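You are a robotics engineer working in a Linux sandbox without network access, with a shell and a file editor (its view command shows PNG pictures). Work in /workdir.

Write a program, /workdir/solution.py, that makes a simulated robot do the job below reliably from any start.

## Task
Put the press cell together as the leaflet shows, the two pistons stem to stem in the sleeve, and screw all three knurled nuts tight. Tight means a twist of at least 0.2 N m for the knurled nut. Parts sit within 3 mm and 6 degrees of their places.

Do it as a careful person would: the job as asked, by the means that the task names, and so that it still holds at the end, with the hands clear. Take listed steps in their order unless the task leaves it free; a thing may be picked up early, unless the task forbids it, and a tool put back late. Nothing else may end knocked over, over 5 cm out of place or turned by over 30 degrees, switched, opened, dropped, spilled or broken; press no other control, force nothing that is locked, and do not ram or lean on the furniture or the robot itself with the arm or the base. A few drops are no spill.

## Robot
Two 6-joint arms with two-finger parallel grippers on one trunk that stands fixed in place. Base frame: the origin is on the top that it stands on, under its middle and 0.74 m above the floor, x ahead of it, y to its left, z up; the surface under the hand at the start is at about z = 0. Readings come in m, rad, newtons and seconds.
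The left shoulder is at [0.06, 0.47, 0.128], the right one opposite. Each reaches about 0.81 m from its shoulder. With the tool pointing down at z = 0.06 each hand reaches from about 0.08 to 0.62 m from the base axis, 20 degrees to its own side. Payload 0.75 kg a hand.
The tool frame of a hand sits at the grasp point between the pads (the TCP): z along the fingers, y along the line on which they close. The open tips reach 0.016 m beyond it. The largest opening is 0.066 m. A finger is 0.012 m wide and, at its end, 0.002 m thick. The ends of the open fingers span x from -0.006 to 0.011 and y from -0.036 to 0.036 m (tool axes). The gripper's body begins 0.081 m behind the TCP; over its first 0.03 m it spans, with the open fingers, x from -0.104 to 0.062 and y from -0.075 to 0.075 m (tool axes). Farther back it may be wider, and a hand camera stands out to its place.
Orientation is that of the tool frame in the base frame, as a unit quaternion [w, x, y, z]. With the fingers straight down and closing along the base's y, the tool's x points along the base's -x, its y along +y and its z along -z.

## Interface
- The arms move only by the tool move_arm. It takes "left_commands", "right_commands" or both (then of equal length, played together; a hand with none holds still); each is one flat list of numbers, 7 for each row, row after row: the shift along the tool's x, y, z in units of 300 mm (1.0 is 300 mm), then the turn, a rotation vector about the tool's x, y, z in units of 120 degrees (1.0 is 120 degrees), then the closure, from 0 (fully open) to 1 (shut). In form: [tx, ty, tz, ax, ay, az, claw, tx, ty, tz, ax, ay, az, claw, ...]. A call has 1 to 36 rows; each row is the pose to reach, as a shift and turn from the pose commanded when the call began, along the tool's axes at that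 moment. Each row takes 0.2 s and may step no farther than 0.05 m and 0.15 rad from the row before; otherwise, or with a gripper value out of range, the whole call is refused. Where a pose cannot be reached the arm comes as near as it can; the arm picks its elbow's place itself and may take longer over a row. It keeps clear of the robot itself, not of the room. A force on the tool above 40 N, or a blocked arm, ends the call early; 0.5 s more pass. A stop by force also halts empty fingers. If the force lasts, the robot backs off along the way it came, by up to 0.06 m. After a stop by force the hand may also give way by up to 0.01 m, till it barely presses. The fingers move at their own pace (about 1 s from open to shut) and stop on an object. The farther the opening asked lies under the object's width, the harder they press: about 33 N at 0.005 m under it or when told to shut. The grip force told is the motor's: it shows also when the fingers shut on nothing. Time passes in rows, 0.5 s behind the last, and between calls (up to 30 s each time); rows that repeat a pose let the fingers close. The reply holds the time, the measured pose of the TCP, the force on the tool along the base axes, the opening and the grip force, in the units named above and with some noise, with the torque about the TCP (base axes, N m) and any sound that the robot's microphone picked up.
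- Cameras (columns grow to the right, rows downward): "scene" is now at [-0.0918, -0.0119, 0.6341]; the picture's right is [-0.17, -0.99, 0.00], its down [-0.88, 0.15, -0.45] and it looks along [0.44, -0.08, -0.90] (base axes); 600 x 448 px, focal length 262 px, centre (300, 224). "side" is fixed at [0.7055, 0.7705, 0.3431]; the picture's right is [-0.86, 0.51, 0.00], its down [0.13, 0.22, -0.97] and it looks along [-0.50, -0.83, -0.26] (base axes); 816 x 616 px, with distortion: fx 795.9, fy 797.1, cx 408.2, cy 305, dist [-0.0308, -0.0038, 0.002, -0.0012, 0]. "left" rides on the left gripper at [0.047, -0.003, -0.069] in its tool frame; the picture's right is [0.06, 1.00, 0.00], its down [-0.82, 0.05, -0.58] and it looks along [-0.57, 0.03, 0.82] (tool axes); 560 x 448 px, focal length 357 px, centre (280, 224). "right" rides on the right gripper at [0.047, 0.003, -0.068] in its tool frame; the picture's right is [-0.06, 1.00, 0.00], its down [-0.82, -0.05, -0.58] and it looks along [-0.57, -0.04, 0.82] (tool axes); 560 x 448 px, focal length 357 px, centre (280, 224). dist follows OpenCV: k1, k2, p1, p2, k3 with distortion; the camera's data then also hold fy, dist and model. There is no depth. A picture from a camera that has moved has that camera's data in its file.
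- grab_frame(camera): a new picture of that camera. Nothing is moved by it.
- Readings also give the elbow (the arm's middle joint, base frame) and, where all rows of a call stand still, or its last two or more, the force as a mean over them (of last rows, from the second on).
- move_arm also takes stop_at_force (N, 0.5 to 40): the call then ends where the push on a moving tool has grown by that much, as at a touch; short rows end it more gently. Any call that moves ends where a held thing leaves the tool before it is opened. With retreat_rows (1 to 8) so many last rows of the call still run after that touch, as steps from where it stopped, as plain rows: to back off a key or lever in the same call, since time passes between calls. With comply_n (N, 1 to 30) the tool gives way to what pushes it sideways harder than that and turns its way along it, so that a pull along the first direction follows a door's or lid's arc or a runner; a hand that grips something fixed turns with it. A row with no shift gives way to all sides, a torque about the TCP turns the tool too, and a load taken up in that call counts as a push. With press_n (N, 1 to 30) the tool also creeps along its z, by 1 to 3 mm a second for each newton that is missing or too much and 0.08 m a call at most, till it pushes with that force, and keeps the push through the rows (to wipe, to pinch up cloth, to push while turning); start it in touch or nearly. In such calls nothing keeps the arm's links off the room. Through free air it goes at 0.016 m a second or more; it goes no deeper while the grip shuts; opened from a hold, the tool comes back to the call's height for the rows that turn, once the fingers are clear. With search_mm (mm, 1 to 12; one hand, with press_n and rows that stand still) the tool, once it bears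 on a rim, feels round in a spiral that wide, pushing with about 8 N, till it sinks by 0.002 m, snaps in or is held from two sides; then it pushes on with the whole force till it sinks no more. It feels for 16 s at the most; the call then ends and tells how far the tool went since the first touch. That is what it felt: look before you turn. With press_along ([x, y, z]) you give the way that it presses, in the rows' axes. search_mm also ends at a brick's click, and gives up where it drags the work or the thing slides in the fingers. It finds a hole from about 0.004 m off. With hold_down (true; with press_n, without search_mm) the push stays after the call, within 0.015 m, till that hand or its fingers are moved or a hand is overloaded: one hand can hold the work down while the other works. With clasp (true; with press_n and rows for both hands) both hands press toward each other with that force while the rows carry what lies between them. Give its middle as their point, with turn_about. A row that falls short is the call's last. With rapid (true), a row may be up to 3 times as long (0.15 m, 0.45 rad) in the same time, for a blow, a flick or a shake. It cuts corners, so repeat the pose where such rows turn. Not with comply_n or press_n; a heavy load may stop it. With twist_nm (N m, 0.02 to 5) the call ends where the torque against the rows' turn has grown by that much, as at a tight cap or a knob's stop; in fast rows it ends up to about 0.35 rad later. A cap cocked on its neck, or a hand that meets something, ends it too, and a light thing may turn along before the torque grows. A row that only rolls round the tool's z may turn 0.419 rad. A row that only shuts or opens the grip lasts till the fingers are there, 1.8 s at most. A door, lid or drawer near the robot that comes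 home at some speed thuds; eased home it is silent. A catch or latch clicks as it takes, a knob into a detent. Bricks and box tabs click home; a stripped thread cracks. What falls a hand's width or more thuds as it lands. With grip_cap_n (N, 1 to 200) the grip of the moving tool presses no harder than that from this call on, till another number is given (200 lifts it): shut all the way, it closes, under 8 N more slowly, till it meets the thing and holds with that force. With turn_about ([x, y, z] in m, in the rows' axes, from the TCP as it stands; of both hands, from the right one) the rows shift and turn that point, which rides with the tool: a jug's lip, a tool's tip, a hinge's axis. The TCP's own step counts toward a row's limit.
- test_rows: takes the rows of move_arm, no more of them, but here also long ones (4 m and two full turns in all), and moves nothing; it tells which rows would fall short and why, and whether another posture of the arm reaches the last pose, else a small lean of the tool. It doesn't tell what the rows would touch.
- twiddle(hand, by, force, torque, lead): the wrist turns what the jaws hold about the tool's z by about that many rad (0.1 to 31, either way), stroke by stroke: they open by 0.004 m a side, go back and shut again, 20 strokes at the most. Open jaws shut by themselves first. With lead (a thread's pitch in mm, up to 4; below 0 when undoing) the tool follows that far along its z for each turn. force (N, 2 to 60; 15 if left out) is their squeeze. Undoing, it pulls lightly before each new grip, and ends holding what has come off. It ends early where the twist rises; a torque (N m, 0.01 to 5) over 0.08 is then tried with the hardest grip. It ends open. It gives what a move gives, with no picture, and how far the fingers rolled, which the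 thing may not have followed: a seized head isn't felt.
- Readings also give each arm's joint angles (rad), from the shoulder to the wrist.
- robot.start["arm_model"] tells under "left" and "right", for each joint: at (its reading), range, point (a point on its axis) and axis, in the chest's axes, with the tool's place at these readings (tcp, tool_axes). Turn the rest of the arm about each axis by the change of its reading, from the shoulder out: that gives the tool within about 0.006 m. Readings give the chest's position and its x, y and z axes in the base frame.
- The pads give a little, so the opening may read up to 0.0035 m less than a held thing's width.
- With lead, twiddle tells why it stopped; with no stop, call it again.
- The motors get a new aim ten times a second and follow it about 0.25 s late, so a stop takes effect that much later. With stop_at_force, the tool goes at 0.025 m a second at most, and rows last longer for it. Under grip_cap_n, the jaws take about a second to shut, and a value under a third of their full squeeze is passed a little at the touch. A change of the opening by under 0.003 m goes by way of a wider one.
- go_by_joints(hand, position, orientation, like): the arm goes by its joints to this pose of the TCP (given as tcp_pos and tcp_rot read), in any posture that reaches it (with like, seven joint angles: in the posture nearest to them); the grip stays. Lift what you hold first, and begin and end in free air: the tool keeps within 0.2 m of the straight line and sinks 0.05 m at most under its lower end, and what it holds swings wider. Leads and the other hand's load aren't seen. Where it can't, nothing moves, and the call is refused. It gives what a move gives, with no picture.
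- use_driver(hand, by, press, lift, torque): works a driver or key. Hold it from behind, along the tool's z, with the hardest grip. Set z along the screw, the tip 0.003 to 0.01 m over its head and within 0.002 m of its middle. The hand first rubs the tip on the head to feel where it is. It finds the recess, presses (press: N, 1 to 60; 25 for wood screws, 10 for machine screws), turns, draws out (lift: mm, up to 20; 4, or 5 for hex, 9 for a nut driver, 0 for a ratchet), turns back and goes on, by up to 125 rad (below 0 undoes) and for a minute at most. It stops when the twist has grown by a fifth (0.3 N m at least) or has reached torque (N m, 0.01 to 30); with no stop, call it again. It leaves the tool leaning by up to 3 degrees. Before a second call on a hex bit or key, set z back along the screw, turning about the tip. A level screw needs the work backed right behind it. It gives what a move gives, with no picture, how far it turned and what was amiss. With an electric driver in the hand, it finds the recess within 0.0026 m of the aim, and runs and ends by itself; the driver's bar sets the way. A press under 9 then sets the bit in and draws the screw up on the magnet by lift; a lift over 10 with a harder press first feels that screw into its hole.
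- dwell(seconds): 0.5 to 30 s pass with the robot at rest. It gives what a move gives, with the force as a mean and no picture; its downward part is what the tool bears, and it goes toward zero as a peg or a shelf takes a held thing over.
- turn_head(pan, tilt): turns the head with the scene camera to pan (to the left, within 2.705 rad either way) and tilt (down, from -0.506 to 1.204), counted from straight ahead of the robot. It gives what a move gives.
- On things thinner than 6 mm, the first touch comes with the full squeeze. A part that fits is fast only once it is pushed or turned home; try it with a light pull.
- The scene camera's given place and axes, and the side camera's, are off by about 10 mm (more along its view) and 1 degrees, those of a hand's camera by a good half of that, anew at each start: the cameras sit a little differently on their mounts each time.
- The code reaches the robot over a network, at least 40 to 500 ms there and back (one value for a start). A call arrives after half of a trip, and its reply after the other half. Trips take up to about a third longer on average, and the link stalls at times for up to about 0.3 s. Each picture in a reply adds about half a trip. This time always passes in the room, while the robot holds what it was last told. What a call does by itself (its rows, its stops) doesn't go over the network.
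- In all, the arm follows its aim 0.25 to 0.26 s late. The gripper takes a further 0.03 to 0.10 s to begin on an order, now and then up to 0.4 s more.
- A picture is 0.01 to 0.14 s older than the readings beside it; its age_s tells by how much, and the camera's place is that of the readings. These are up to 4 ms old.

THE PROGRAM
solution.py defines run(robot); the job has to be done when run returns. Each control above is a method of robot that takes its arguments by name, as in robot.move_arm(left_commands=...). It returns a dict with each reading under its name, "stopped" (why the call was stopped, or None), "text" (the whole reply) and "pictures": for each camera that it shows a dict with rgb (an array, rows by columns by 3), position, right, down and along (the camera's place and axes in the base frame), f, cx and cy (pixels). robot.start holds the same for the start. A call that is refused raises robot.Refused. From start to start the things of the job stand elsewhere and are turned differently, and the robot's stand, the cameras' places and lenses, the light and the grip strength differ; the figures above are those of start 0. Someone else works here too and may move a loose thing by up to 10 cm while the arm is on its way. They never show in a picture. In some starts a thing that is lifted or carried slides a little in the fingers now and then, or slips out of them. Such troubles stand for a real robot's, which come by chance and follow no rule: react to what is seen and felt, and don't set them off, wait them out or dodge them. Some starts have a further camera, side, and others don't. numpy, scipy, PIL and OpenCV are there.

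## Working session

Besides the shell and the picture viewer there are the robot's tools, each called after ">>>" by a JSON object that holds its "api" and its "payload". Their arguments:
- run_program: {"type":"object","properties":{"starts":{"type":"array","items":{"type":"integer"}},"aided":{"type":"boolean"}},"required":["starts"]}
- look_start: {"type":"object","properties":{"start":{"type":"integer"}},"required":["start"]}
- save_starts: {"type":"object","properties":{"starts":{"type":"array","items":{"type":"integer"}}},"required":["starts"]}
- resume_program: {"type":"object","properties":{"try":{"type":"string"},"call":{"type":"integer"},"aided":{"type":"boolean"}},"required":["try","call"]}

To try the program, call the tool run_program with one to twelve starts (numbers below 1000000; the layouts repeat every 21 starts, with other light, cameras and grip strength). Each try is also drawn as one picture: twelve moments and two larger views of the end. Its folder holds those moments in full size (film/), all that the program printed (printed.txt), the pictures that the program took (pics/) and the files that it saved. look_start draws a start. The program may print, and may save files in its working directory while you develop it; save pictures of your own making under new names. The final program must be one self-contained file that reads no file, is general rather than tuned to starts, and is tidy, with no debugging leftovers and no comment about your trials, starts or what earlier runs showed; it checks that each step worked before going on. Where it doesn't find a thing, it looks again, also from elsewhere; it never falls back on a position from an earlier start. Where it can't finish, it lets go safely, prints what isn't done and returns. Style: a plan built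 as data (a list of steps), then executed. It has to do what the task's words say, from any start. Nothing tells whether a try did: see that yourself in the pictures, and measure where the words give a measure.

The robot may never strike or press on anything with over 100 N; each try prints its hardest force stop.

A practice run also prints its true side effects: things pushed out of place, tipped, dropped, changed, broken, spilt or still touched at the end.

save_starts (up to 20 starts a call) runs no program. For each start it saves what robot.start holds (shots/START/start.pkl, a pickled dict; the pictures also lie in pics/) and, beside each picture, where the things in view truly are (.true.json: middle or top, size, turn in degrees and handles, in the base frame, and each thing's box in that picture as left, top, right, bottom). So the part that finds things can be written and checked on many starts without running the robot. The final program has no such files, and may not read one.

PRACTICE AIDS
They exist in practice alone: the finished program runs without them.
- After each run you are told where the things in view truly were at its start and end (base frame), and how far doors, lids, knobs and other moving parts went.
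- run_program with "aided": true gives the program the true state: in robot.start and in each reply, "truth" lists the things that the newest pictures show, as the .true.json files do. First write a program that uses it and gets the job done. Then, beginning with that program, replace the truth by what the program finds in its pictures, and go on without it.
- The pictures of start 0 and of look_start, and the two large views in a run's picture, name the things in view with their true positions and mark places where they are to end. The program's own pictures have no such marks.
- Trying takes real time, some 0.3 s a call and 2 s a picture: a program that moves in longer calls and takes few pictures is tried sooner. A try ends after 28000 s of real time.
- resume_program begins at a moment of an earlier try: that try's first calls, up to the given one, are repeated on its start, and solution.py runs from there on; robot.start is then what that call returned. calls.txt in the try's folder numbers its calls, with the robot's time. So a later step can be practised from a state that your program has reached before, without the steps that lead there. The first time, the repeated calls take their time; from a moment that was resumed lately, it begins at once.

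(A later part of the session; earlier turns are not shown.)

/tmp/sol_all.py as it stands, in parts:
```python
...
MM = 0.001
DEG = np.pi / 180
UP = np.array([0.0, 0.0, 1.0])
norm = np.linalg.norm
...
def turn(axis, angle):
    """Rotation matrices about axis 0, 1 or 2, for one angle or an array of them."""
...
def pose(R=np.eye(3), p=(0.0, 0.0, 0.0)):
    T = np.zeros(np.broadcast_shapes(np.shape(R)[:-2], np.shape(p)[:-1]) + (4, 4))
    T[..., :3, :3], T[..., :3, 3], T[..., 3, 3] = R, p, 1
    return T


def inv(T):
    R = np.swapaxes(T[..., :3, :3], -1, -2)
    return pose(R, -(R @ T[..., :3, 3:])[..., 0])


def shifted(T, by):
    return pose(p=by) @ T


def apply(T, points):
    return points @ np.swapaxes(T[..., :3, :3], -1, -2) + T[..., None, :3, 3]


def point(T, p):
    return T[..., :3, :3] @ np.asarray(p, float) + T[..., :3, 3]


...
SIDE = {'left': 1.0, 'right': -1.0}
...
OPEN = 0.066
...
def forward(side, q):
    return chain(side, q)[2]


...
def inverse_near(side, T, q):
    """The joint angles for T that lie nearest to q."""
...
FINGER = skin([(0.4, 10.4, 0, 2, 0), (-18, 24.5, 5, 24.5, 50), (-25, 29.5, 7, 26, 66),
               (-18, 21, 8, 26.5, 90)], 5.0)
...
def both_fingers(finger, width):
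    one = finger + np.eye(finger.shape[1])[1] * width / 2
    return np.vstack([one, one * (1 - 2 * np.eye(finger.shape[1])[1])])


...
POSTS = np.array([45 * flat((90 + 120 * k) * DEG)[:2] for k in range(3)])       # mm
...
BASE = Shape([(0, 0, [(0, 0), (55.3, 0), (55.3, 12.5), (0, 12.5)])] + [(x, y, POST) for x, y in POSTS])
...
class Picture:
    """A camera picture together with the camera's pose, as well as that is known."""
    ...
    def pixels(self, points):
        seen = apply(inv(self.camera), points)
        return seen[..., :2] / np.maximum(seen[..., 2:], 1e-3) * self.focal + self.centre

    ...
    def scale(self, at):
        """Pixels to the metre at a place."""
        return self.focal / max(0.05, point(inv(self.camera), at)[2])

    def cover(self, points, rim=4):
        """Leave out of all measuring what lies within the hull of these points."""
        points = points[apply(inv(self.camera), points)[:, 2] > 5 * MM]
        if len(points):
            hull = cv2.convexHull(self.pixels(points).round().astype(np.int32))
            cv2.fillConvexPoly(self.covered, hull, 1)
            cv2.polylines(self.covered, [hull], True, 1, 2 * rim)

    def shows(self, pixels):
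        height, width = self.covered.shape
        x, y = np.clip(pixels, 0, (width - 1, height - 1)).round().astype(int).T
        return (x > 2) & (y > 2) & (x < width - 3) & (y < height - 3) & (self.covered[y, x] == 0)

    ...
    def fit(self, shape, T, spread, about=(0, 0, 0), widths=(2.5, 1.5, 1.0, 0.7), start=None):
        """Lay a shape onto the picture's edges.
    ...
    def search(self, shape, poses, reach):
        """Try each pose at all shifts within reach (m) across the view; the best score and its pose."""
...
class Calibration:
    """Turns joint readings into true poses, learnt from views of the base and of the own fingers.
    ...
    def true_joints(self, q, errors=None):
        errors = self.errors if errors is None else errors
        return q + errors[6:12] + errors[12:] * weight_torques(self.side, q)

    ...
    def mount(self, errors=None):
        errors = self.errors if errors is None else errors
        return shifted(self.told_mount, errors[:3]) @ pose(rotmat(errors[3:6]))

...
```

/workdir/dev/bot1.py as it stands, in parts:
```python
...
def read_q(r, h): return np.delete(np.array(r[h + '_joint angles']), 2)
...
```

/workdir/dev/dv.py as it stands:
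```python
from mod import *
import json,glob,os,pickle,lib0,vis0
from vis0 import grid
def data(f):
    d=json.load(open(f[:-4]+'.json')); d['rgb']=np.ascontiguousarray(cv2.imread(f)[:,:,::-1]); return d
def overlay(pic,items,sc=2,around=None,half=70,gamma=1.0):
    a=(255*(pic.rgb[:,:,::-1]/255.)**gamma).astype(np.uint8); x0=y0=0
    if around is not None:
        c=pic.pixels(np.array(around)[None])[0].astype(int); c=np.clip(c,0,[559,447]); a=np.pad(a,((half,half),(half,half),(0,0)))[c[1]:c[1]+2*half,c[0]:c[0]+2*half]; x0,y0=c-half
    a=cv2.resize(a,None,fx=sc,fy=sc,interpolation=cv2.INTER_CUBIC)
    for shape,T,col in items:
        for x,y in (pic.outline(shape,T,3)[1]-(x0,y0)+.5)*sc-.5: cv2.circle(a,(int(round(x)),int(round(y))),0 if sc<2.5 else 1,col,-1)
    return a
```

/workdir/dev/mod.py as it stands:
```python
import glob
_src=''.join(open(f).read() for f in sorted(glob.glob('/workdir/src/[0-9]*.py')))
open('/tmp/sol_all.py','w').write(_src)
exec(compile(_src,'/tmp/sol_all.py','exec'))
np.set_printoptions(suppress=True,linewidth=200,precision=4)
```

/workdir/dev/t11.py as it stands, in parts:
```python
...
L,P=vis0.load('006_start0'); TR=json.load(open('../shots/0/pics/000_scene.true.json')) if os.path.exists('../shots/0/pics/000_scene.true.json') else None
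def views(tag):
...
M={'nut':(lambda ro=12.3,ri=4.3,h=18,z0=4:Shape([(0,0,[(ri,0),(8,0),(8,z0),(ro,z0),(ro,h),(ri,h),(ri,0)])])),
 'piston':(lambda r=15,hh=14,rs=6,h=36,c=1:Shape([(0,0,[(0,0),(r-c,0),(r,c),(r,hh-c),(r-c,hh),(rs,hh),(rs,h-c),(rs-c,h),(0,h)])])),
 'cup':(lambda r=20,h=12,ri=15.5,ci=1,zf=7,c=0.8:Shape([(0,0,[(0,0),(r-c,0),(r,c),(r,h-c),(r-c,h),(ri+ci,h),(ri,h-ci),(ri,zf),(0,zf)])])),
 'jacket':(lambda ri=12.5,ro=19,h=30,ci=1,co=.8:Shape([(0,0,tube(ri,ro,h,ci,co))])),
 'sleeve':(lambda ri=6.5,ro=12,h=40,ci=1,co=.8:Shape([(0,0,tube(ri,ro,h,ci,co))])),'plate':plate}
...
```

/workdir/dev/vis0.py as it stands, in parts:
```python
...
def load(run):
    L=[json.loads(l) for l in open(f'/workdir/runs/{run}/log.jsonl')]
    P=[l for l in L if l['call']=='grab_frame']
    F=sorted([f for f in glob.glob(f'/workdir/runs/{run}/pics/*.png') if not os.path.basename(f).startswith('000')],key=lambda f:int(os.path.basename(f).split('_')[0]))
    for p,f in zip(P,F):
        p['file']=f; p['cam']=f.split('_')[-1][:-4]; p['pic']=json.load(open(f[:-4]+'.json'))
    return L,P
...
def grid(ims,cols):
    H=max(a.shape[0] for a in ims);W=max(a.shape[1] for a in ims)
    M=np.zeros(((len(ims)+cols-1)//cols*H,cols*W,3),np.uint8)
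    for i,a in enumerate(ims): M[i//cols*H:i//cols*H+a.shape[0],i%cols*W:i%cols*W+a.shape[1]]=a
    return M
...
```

View /workdir/v/a.png

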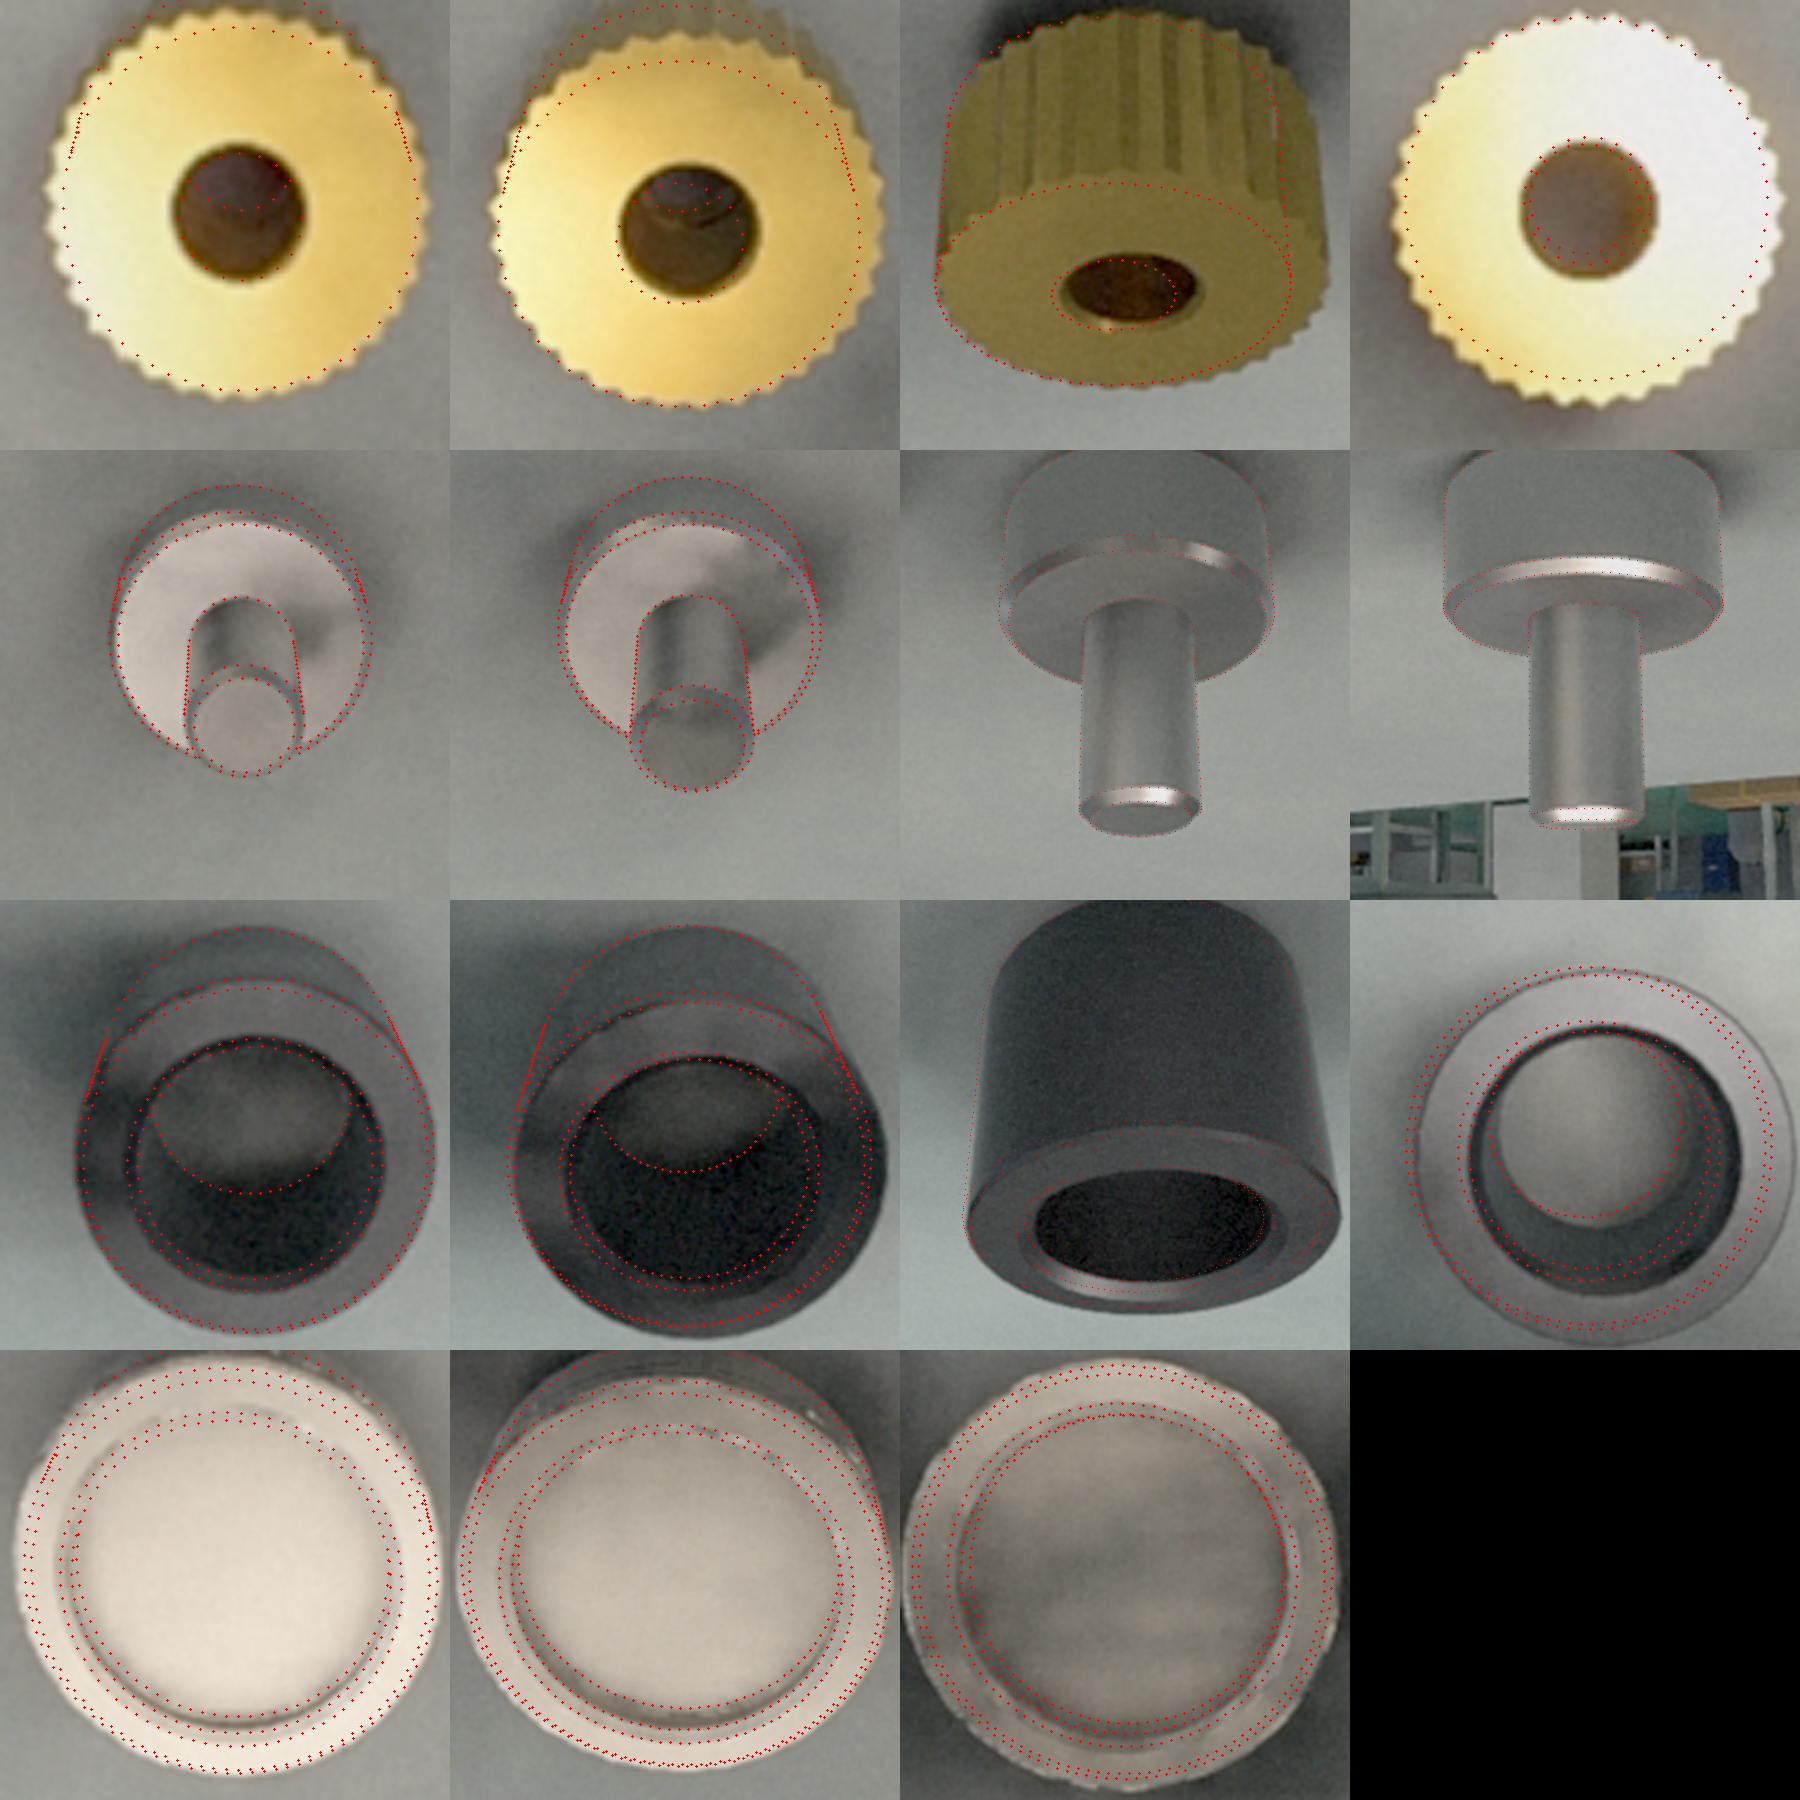

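```bash
cd /workdir/dev && cat > t12.py <<'E'
from t11 import *
ims=[]
for tag in sys.argv[1:]:
    S=M[tag]()
    for pic,T in views(tag):
        ray=pic.camera[:3,3]-T[:3,3]-UP*S.height/2; d=norm(ray); ray/=d
        fs=[pic.fit(S,T,[.01,.01,.01,.003,.003,.1],widths=(4,2.5,1.5,1,.7),start=pic.search(S,[shifted(T,ray*k*MM)],.01)[1]) for k in range(-6,16,3)]
        f=max(fs,key=lambda f:f.score); e=f.pose[:3,3]-T[:3,3]
        print(tag,T[:2,3],'dist %.0f'%(d*1e3),(e*1e3).round(1),'along %.1f'%(e@ray*1e3),round(f.score,2))
        sc=pic.scale(T[:3,3]+UP*S.height/2); half=int(np.hypot(S.radius,S.height/2)*sc*1.15)
        ims.append(overlay(pic,[(S,f.pose,(0,0,255))],sc=160/half,around=f.pose[:3,3]+UP*S.height/2,half=half,gamma=.6))
cv2.imwrite('../v/a.png',grid(ims,5))
print([(t['name'],t['size']) for t in P[-1]['truth']+P[10]['truth']+P[20]['truth']])
E
python3 t12.py nut piston jacket cup sleeve plate
```

```text
nut [0.325 0.15 ] dist 158 [-3.   4.4  6.9] along 8.1 0.8
nut [0.325 0.15 ] dist 119 [-2.9  4.5  5.8] along 7.3 0.69
nut [0.325 0.15 ] dist 94 [-6.1  7.4  3.3] along 9.6 0.56
nut [0.325 0.15 ] dist 124 [-0.8  1.6  7.5] along 7.6 0.69
piston [0.385 0.025] dist 144 [-2.1  2.7  3.1] along 4.0 0.82
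piston [0.385 0.025] dist 116 [-2.2  2.7  2.2] along 3.5 0.73
piston [0.385 0.025] dist 97 [-4.2  3.6  1. ] along 5.2 0.77
piston [0.385 0.025] dist 99 [-4.8  3.5 -0.4] along 5.5 0.76
piston [ 0.042 -0.23 ] dist 157 [ 0.6 -0.7  2.8] along 2.9 0.65
piston [ 0.042 -0.23 ] dist 119 [ 0.8 -0.4  2.9] along 2.9 0.68
piston [ 0.042 -0.23 ] dist 100 [ 0.8 -0.6  3. ] along 3.0 0.68
jacket [ 0.304 -0.26 ] dist 154 [-0.8  2.6  3.8] along 3.9 0.66
jacket [ 0.304 -0.26 ] dist 117 [-1.1  2.2  4.7] along 4.9 0.56
jacket [ 0.304 -0.26 ] dist 87 [-3.5  2.7  3. ] along 4.8 0.56
jacket [ 0.304 -0.26 ] dist 123 [1.6 2.4 4.7] along 4.6 0.81
cup [0.11  0.005] dist 155 [-2.6  1.2  4.2] along 4.9 0.58
cup [0.11  0.005] dist 118 [-2.8  1.1  4.1] along 5.0 0.59
cup [0.11  0.005] dist 113 [-0.9  0.6  4.3] along 4.4 0.53
sleeve [-0.005 -0.292] dist 159 [ 1.2 -0.5  2.2] along 2.4 0.55
sleeve [-0.005 -0.292] dist 120 [ 1.2 -0.7  3.3] along 3.5 0.53
sleeve [-0.005 -0.292] dist 102 [ 1.5 -0.9  3.9] along 4.1 0.54
plate [0.147 0.224] dist 185 [-11.    1.7  -2.2] along -1.2 0.69
plate [0.147 0.224] dist 146 [-11.    1.9  -0.5] along 0.9 0.65
plate [0.147 0.224] dist 114 [-11.8   2.7   0.5] along 4.4 0.61
plate [0.147 0.224] dist 153 [-11.    0.4  -0.4] along -0.4 0.65
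[('press cell base', [0.11, 0.11, 0.125]), ('insulating cup', [0.04, 0.04, 0.012]), ('cell piston', [0.03, 0.03, 0.036]), ('pellet sleeve', [0.024, 0.024, 0.04]), ('steel jacket', [0.038, 0.038, 0.03]), ('cell piston', [0.03, 0.03, 0.036]), ('insulating cup', [0.04, 0.04, 0.012]), ('three-armed top plate', [0.101, 0.09, 0.012]), ('knurled nut', [0.025, 0.025, 0.018]), ('knurled nut', [0.025, 0.025, 0.018]), ('knurled nut', [0.025, 0.025, 0.018]), ('leaflet', [0.42, 0.193, 0.265]), ('press cell base', [0.11, 0.11, 0.125]), ('insulating cup', [0.04, 0.04, 0.012]), ('cell piston', [0.03, 0.03, 0.036]), ('pellet sleeve', [0.024, 0.024, 0.04]), ('steel jacket', [0.038, 0.038, 0.03]), ('cell piston', [0.03, 0.03, 0.036]), ('insulating cup', [0.04, 0.04, 0.012]), ('three-armed top plate', [0.101, 0.09, 0.012]), ('knurled nut', [0.025, 0.025, 0.018]), ('knurled nut', [0.025, 0.025, 0.018]), ('knurled nut', [0.025, 0.025, 0.018]), ('press cell base', [0.11, 0.11, 0.125]), ('insulating cup', [0.04, 0.04, 0.012]), ('cell piston', [0.03, 0.03, 0.036]), ('pellet sleeve', [0.024, 0.024, 0.04]), ('steel jacket', [0.038, 0.038, 0.03]), ('cell piston', [0.03, 0.03, 0.036]), ('insulating cup', [0.04, 0.04, 0.012]), ('three-armed top plate', [0.101, 0.09, 0.012]), ('knurled nut', [0.025, 0.025, 0.018]), ('knurled nut', [0.025, 0.025, 0.018]), ('knurled nut', [0.025, 0.025, 0.018]), ('leaflet', [0.42, 0.193, 0.265])]
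```

View /workdir/v/a.png

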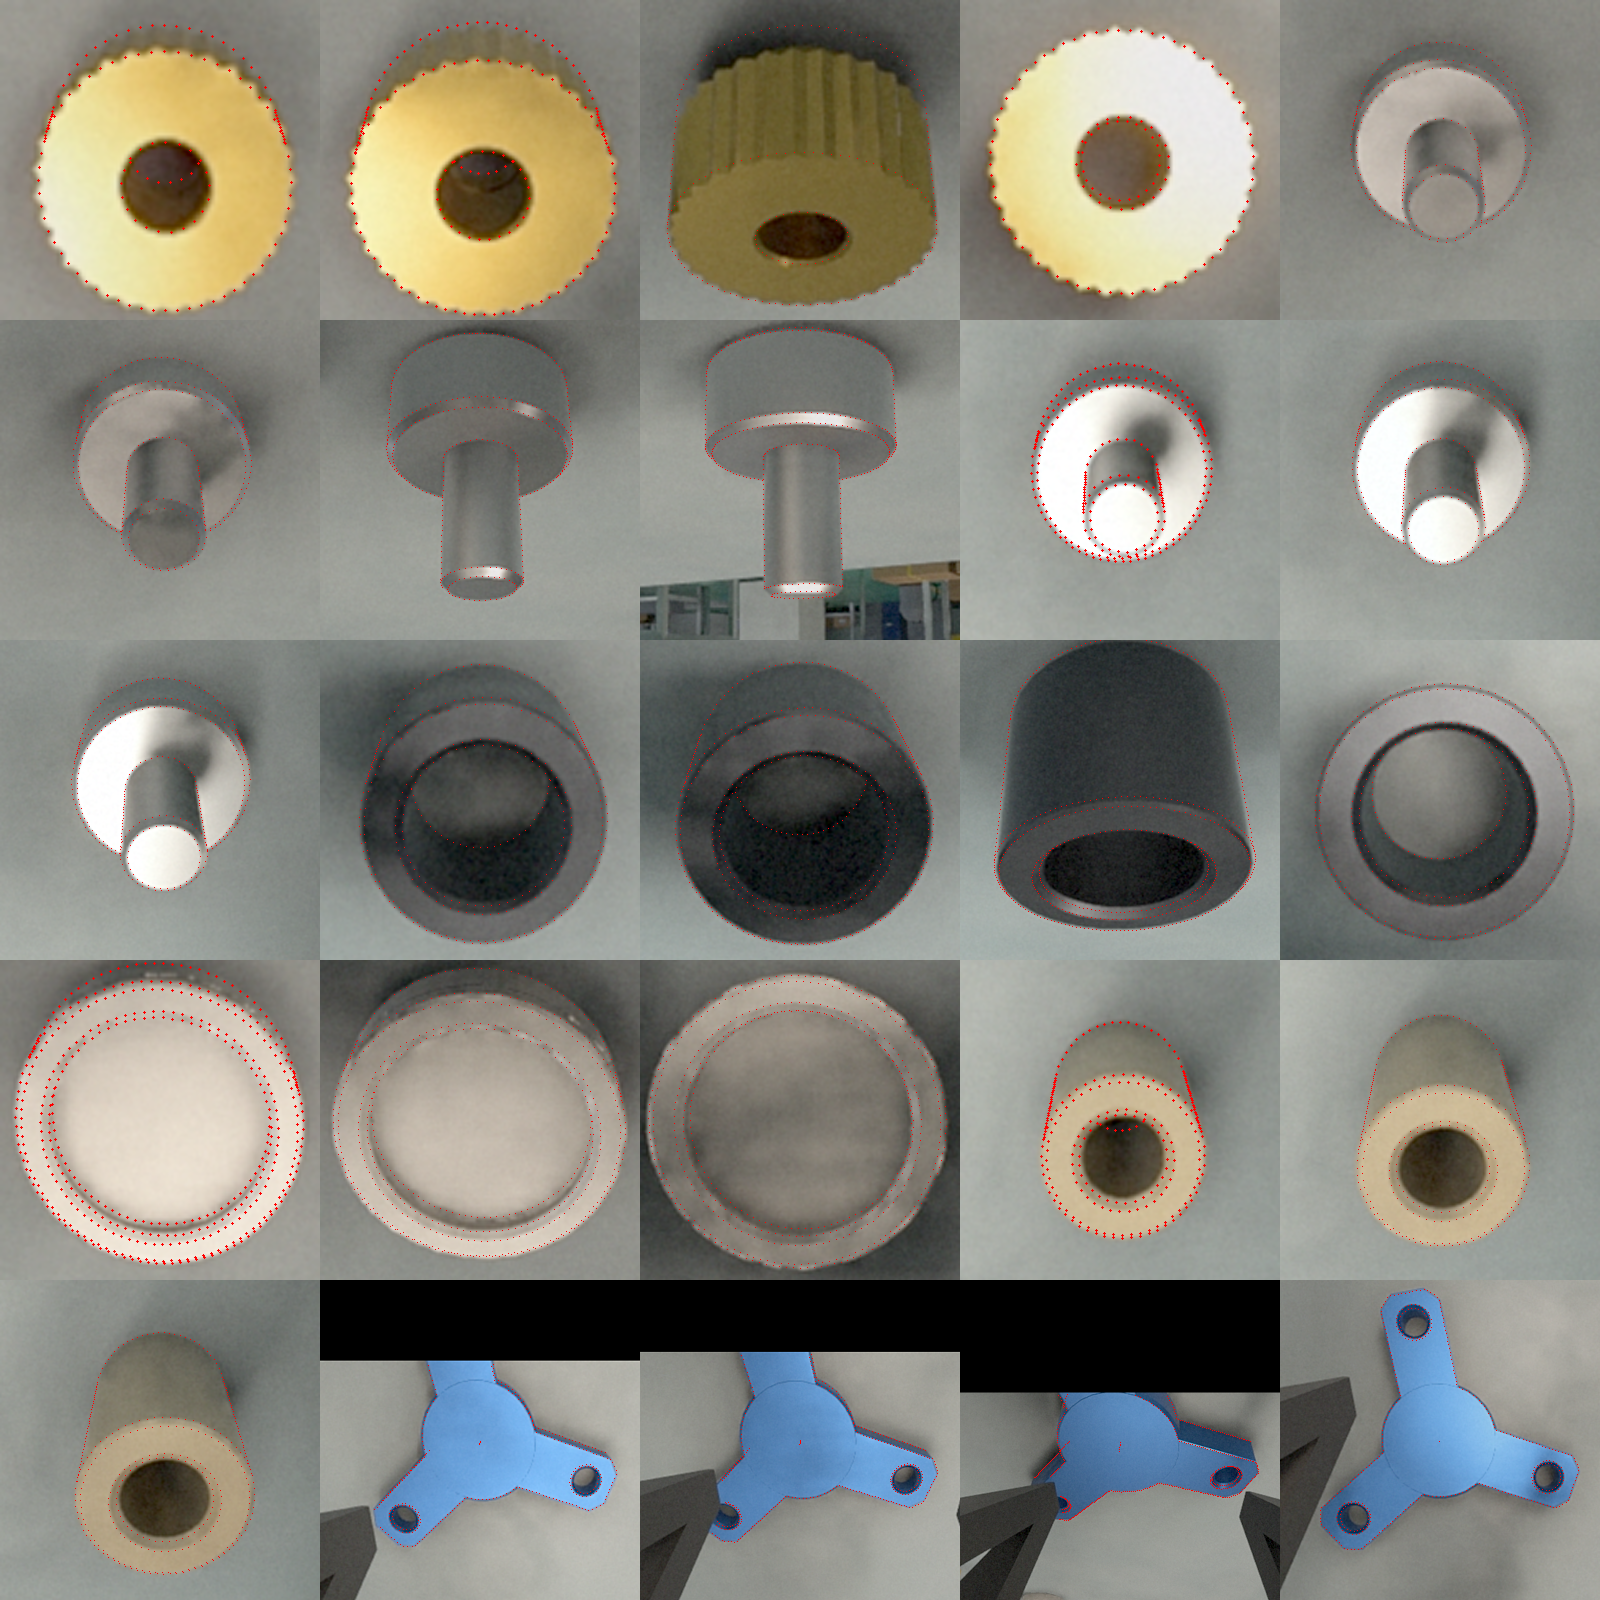

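```bash
cd /workdir/dev && cat > t13.py <<'E'
from dv import *
import sys
np.set_printoptions(precision=2)
CAL=pickle.load(open('cal3.pkl','rb'))
for run in ('007_start0','007_start2','007_start14'):
    L,P=vis0.load(run); t=[t for t in P[0]['truth'] if t['name']=='press cell base'][0]
    for h in SIDE:
        B=B0=pose(turn(2,t['yaw']*DEG),[*t['centre'][:2],0])
        Q=[p for p in P if p['cam']==h and p['tag']=='base']; pics=[Picture(data(p['file'])) for p in Q]
        c=Calibration(h,CAL[run,h][0]); c.errors=CAL[run,h][1]; qs=[inverse_near(h,pic.camera@inv(c.told_mount),lib0.read_q(p,h)) for p,pic in zip(Q,pics)]
        f0=pics[0].focal; E=[];S=[]
        for q,pic in zip(qs,pics):
            T=forward(h,c.true_joints(q)); pic.camera=T@c.mount()
            for f in np.split(both_fingers(FINGER,OPEN),2): pic.cover(apply(T,f))
            S.append([])
            for k in (.94,.97,1.03,1.06,1):
                pic.focal=f0*k; mid=B[:3,3]+UP*.06
                f=pic.fit(BASE,shifted(B,(mid-pic.camera[:3,3])*(k-1)),[.02]*3+[.05]*3,widths=(5,3,2,1.2,.8,.7)); S[-1].append(f.score)
            E.append((norm(mid-pic.camera[:3,3]),norm(point(f.pose,UP*.06)-pic.camera[:3,3])))
        E=np.array(E)*1e3; k=np.polyfit(E[:,0],E[:,1]-E[:,0],1); print(run,h,f0,'slope%',k[0]*100,'res',np.std(E[:,1]-E[:,0]-np.polyval(k,E[:,0])),np.mean(S,0)*100)
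E
python3 t13.py
```

```text
007_start0 left 357.4 slope% 1.843479703058629 res 0.31372300389401503 [71.08 77.28 77.94 72.77 81.56]
007_start0 right 357.4 slope% 2.3509427765153137 res 0.7042674677414974 [68.27 73.96 77.61 71.88 79.81]
007_start2 left 357.4 slope% 2.432195795787705 res 1.5581527808260842 [61.28 70.6  71.91 67.53 76.11]
007_start2 right 357.4 slope% 3.258735280815598 res 1.1686151145074817 [72.19 80.1  80.38 75.59 83.97]
007_start14 left 357.4 slope% 1.4044961818411803 res 0.4651948402390721 [71.4  78.24 79.58 74.26 82.57]
007_start14 right 357.4 slope% 2.1392597254518244 res 0.8747306761820436 [69.93 76.24 77.64 72.04 80.97]
```

```bash
cd /workdir/dev && cat > t14.py <<'E'
from dv import *
import sys
np.set_printoptions(precision=2)
CAL=pickle.load(open('cal3.pkl','rb')); V=[]
for run in ('007_start0','007_start2','007_start14'):
    L,P=vis0.load(run); t=[t for t in P[0]['truth'] if t['name']=='press cell base'][0]
    for h in SIDE:
        B=B0=pose(turn(2,t['yaw']*DEG),[*t['centre'][:2],0])
        Q=[p for p in P if p['cam']==h and p['tag']=='base']; pics=[Picture(data(p['file'])) for p in Q]
        c=Calibration(h,CAL[run,h][0]); c.errors=CAL[run,h][1]; qs=[inverse_near(h,pic.camera@inv(c.told_mount),lib0.read_q(p,h)) for p,pic in zip(Q,pics)]
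        for q,pic in zip(qs,pics):
            T=forward(h,c.true_joints(q)); pic.camera=T@c.mount()
            for f in np.split(both_fingers(FINGER,OPEN),2): pic.cover(apply(T,f))
            f=pic.fit(BASE,B,[.02]*3+[.05]*3,widths=(5,3,2,1.2,.8,.7))
            if f.score>.75:
                pic.camera=inv(f.pose)@pic.camera; pic.camera[:3,3]*=44/45; V.append(pic)
pickle.dump([(p.rgb,p.camera,p.covered) for p in V],open('/tmp/baseviews.pkl','wb'))
V.sort(key=lambda p:p.camera[2,3])
ims=[overlay(p,[],sc=3,around=UP*.06,half=140,gamma=.7) for p in V[:4]]
cv2.imwrite('../v/a.png',grid(ims,2))
E
python3 t14.py
```

```text
(no output)
```

View /workdir/v/a.png

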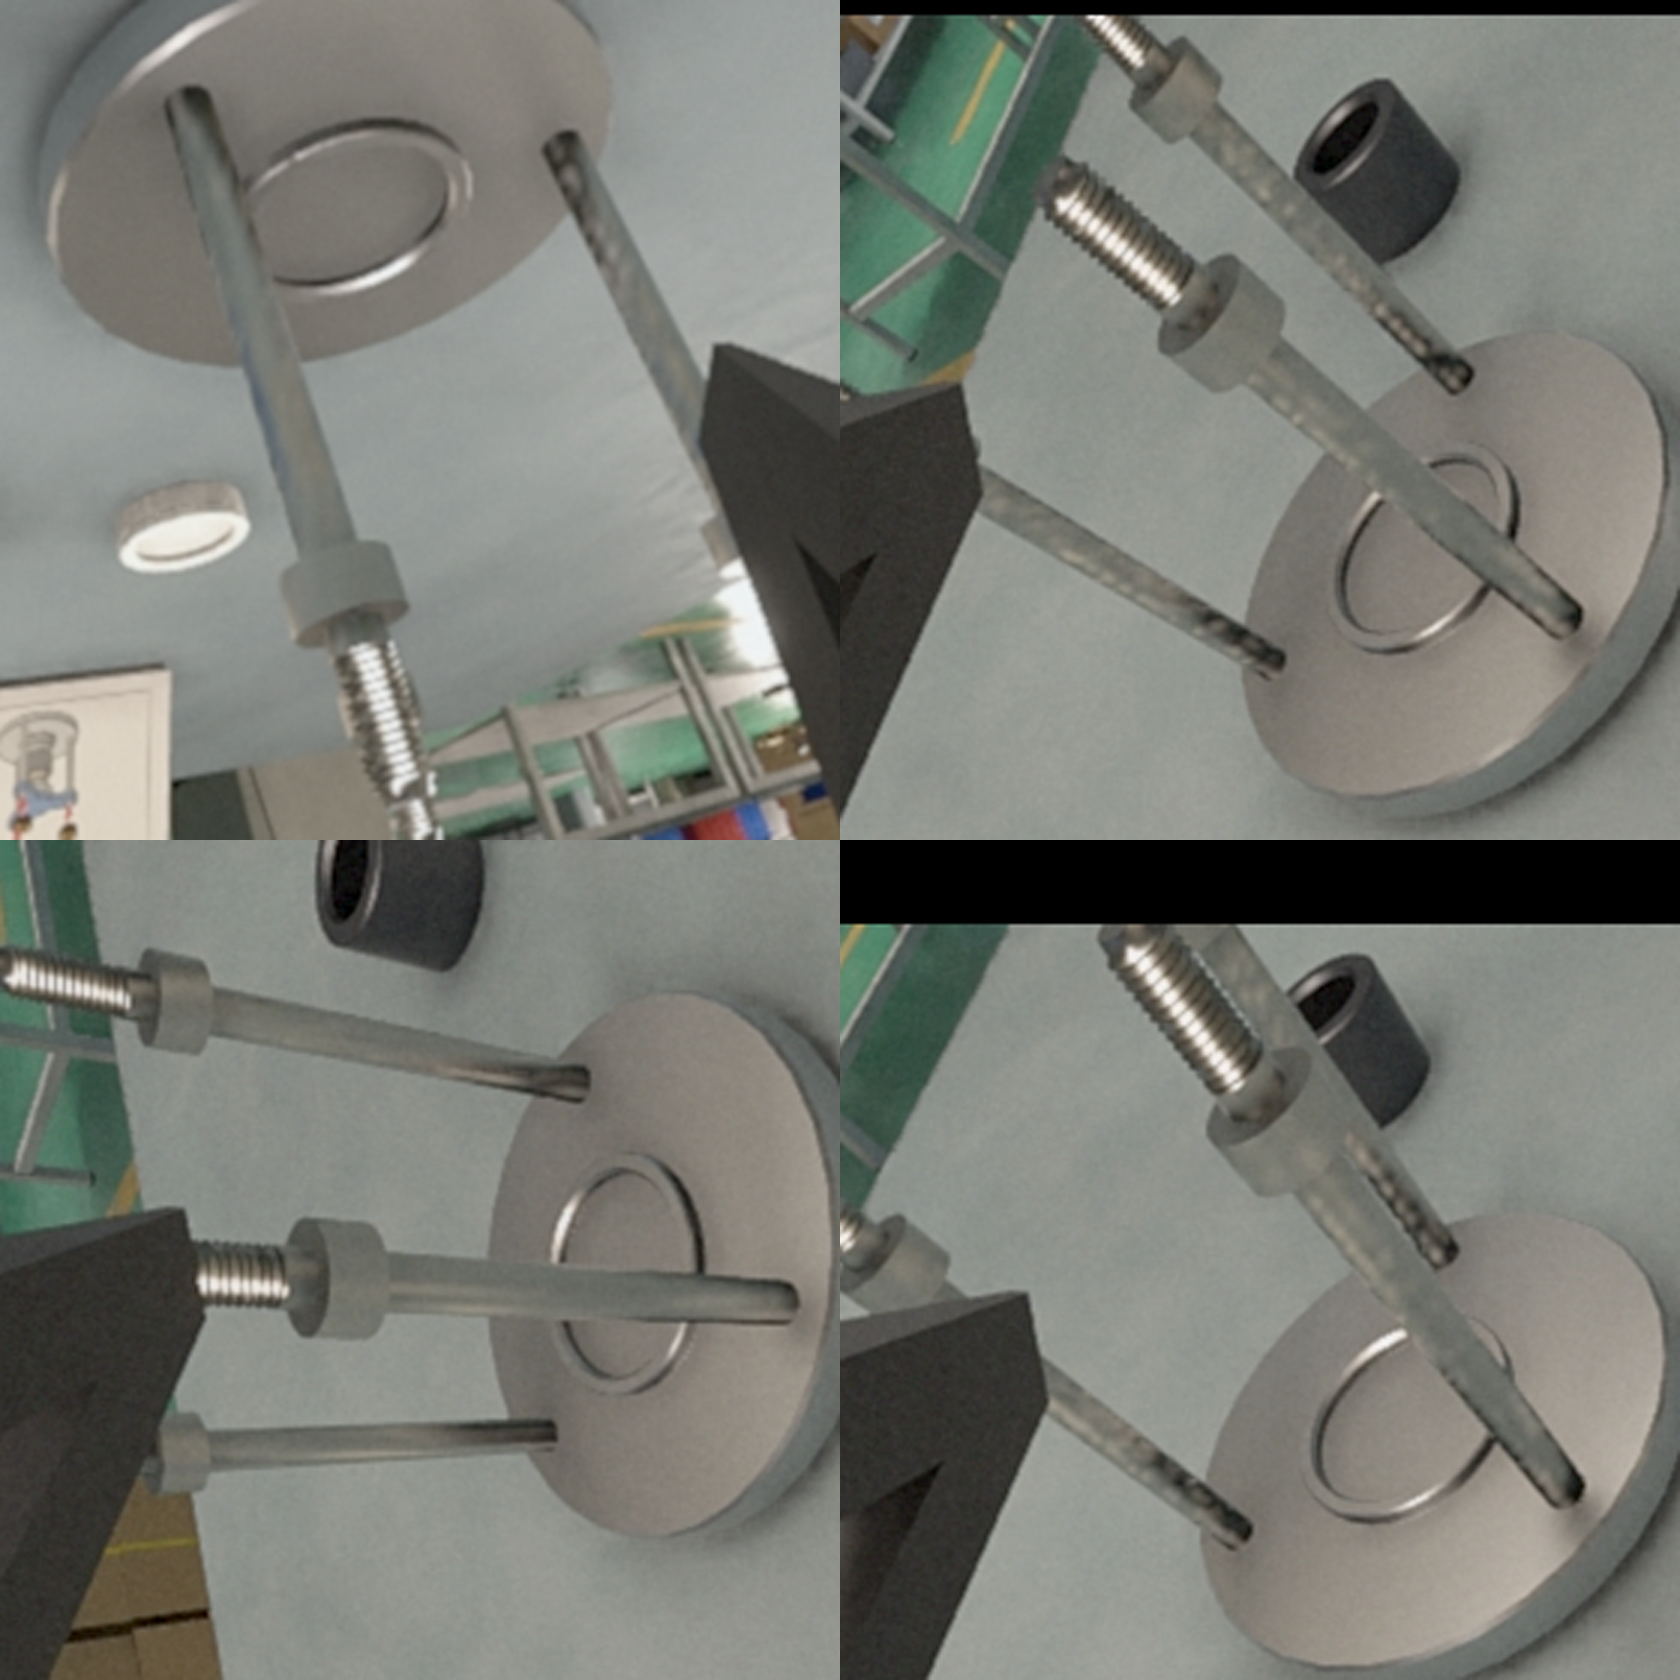

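```bash
cd /workdir/dev && cat > acc.py <<'E'
from dv import *
def load_views(f='/tmp/baseviews.pkl'):
    V=[]
    for rgb,cam,cov in pickle.load(open(f,'rb')):
        p=Picture(dict(rgb=rgb,f=357.4,cx=280,cy=224,right=cam[:3,0],down=cam[:3,1],along=cam[:3,2],position=cam[:3,3])); p.covered=cov; V.append(p)
    return V
def accumulate(V,axes,rs,zs,n=48):
    a=np.arange(n)*2*np.pi/n; R,Z,A=np.meshgrid(rs*MM,zs*MM,a); S=0;N=0
    for i,p in enumerate(V):
        t=np.sqrt(p.rgb.astype(np.float32).mean(2)+10)*16; t=cv2.resize(t,None,fx=3,fy=3,interpolation=cv2.INTER_CUBIC)
        g=np.dstack([cv2.Sobel(t,-1,1,0),cv2.Sobel(t,-1,0,1)])*3/8; m=norm(g,axis=2); w=(m/(cv2.dilate(m,np.ones((5,5)))+1e-6))**6*m*m/(m*m+9); g=g/(m[...,None]+1e-6)*np.sqrt(w)[...,None]
        for x,y in axes:
            P=np.stack([x+R*np.cos(A),y+R*np.sin(A),Z],-1).reshape(-1,3); u=p.pixels(P).reshape(-1,n,2); tt=np.roll(u,1,1)-np.roll(u,-1,1); tt/=norm(tt,axis=2,keepdims=True)+1e-9
            G=cv2.remap(g,((u+.5)*3-.5).astype(np.float32),None,cv2.INTER_LINEAR); ok=p.shows(u.reshape(-1,2)).reshape(-1,n)
            e=(G[...,0]*tt[...,1]-G[...,1]*tt[...,0])**2; tot=(G**2).sum(2); S=S+(tot*(e/(tot+1e-9))**8*ok).sum(1); N=N+ok.sum(1)
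    return (S/N).reshape(len(zs),len(rs))
def show(S,rs,zs,px=30):
    k=px*(rs[1]-rs[0]); a=cv2.applyColorMap(cv2.resize(((S-S.min())/(S.max()-S.min())*255).astype(np.uint8),None,fx=k,fy=k,interpolation=cv2.INTER_CUBIC),cv2.COLORMAP_TURBO)[::-1].copy()
    for r in range(int(np.ceil(rs[0])),int(rs[-1])+1):
        x=int((r-rs[0])*px+k/2)
        if r%2==0: cv2.putText(a,str(r),(x-8,a.shape[0]-4),0,.4,(255,255,255))
        for z in range(int(np.ceil(zs[0])),int(zs[-1])+1):
            y=a.shape[0]-1-int((z-zs[0])*px+k/2); a[y,x]=255
            if z%2==0 and r==int(np.ceil(rs[0])): cv2.putText(a,str(z),(0,y+4),0,.4,(255,255,255))
    pk=np.argwhere((S>=cv2.dilate(S,np.ones((5,5))))&(S>S.min()+.3*(S.max()-S.min()))); pk=sorted(pk,key=lambda p:-S[tuple(p)])[:10]
    print([(round(float(rs[j]),2),round(float(zs[i]),2),round(float(S[i,j]),2)) for i,j in pk])
    return a
E
cat > t15.py <<'E'
from acc import *
V=load_views()[::2]; PO=POSTS/norm(POSTS[0])*44*MM; ims=[]
for ax,r,z in (([(0,0)],(46,60),(-6,16)),([(0,0)],(16,30),(4,20)),(PO,(1,11),(86,106)),(PO,(.4,8),(110,128)),(PO,(.4,8),(4,18))):
    rs,zs=np.arange(*r,.2),np.arange(*z,.2); ims.append(show(accumulate(V,ax,rs,zs,48 if len(ax)==1 else 16),rs,zs))
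cv2.imwrite('../v/a.png',np.hstack([np.pad(a,((0,700-a.shape[0]),(0,4),(0,0))) for a in ims]))
E
time python3 t15.py
```

```text
[(54.0, 12.4, 0.36)]
[(21.4, 15.8, 0.28), (20.4, 14.0, 0.26), (20.2, 15.2, 0.23), (21.6, 12.0, 0.16), (23.8, 15.4, 0.15), (20.2, 17.8, 0.15), (24.0, 12.4, 0.13), (24.8, 14.6, 0.12), (24.8, 15.6, 0.11), (24.6, 17.0, 0.09)]
[(7.6, 100.6, 0.22), (7.4, 92.6, 0.14), (3.8, 100.6, 0.13), (3.8, 104.2, 0.09)]
[(3.2, 122.6, 0.2), (4.0, 120.4, 0.1), (3.8, 112.6, 0.07), (3.8, 110.4, 0.07), (3.8, 111.6, 0.07)]
[(3.6, 12.2, 0.19)]
real	0m28.647s
user	0m45.524s
sys	0m0.825s
```

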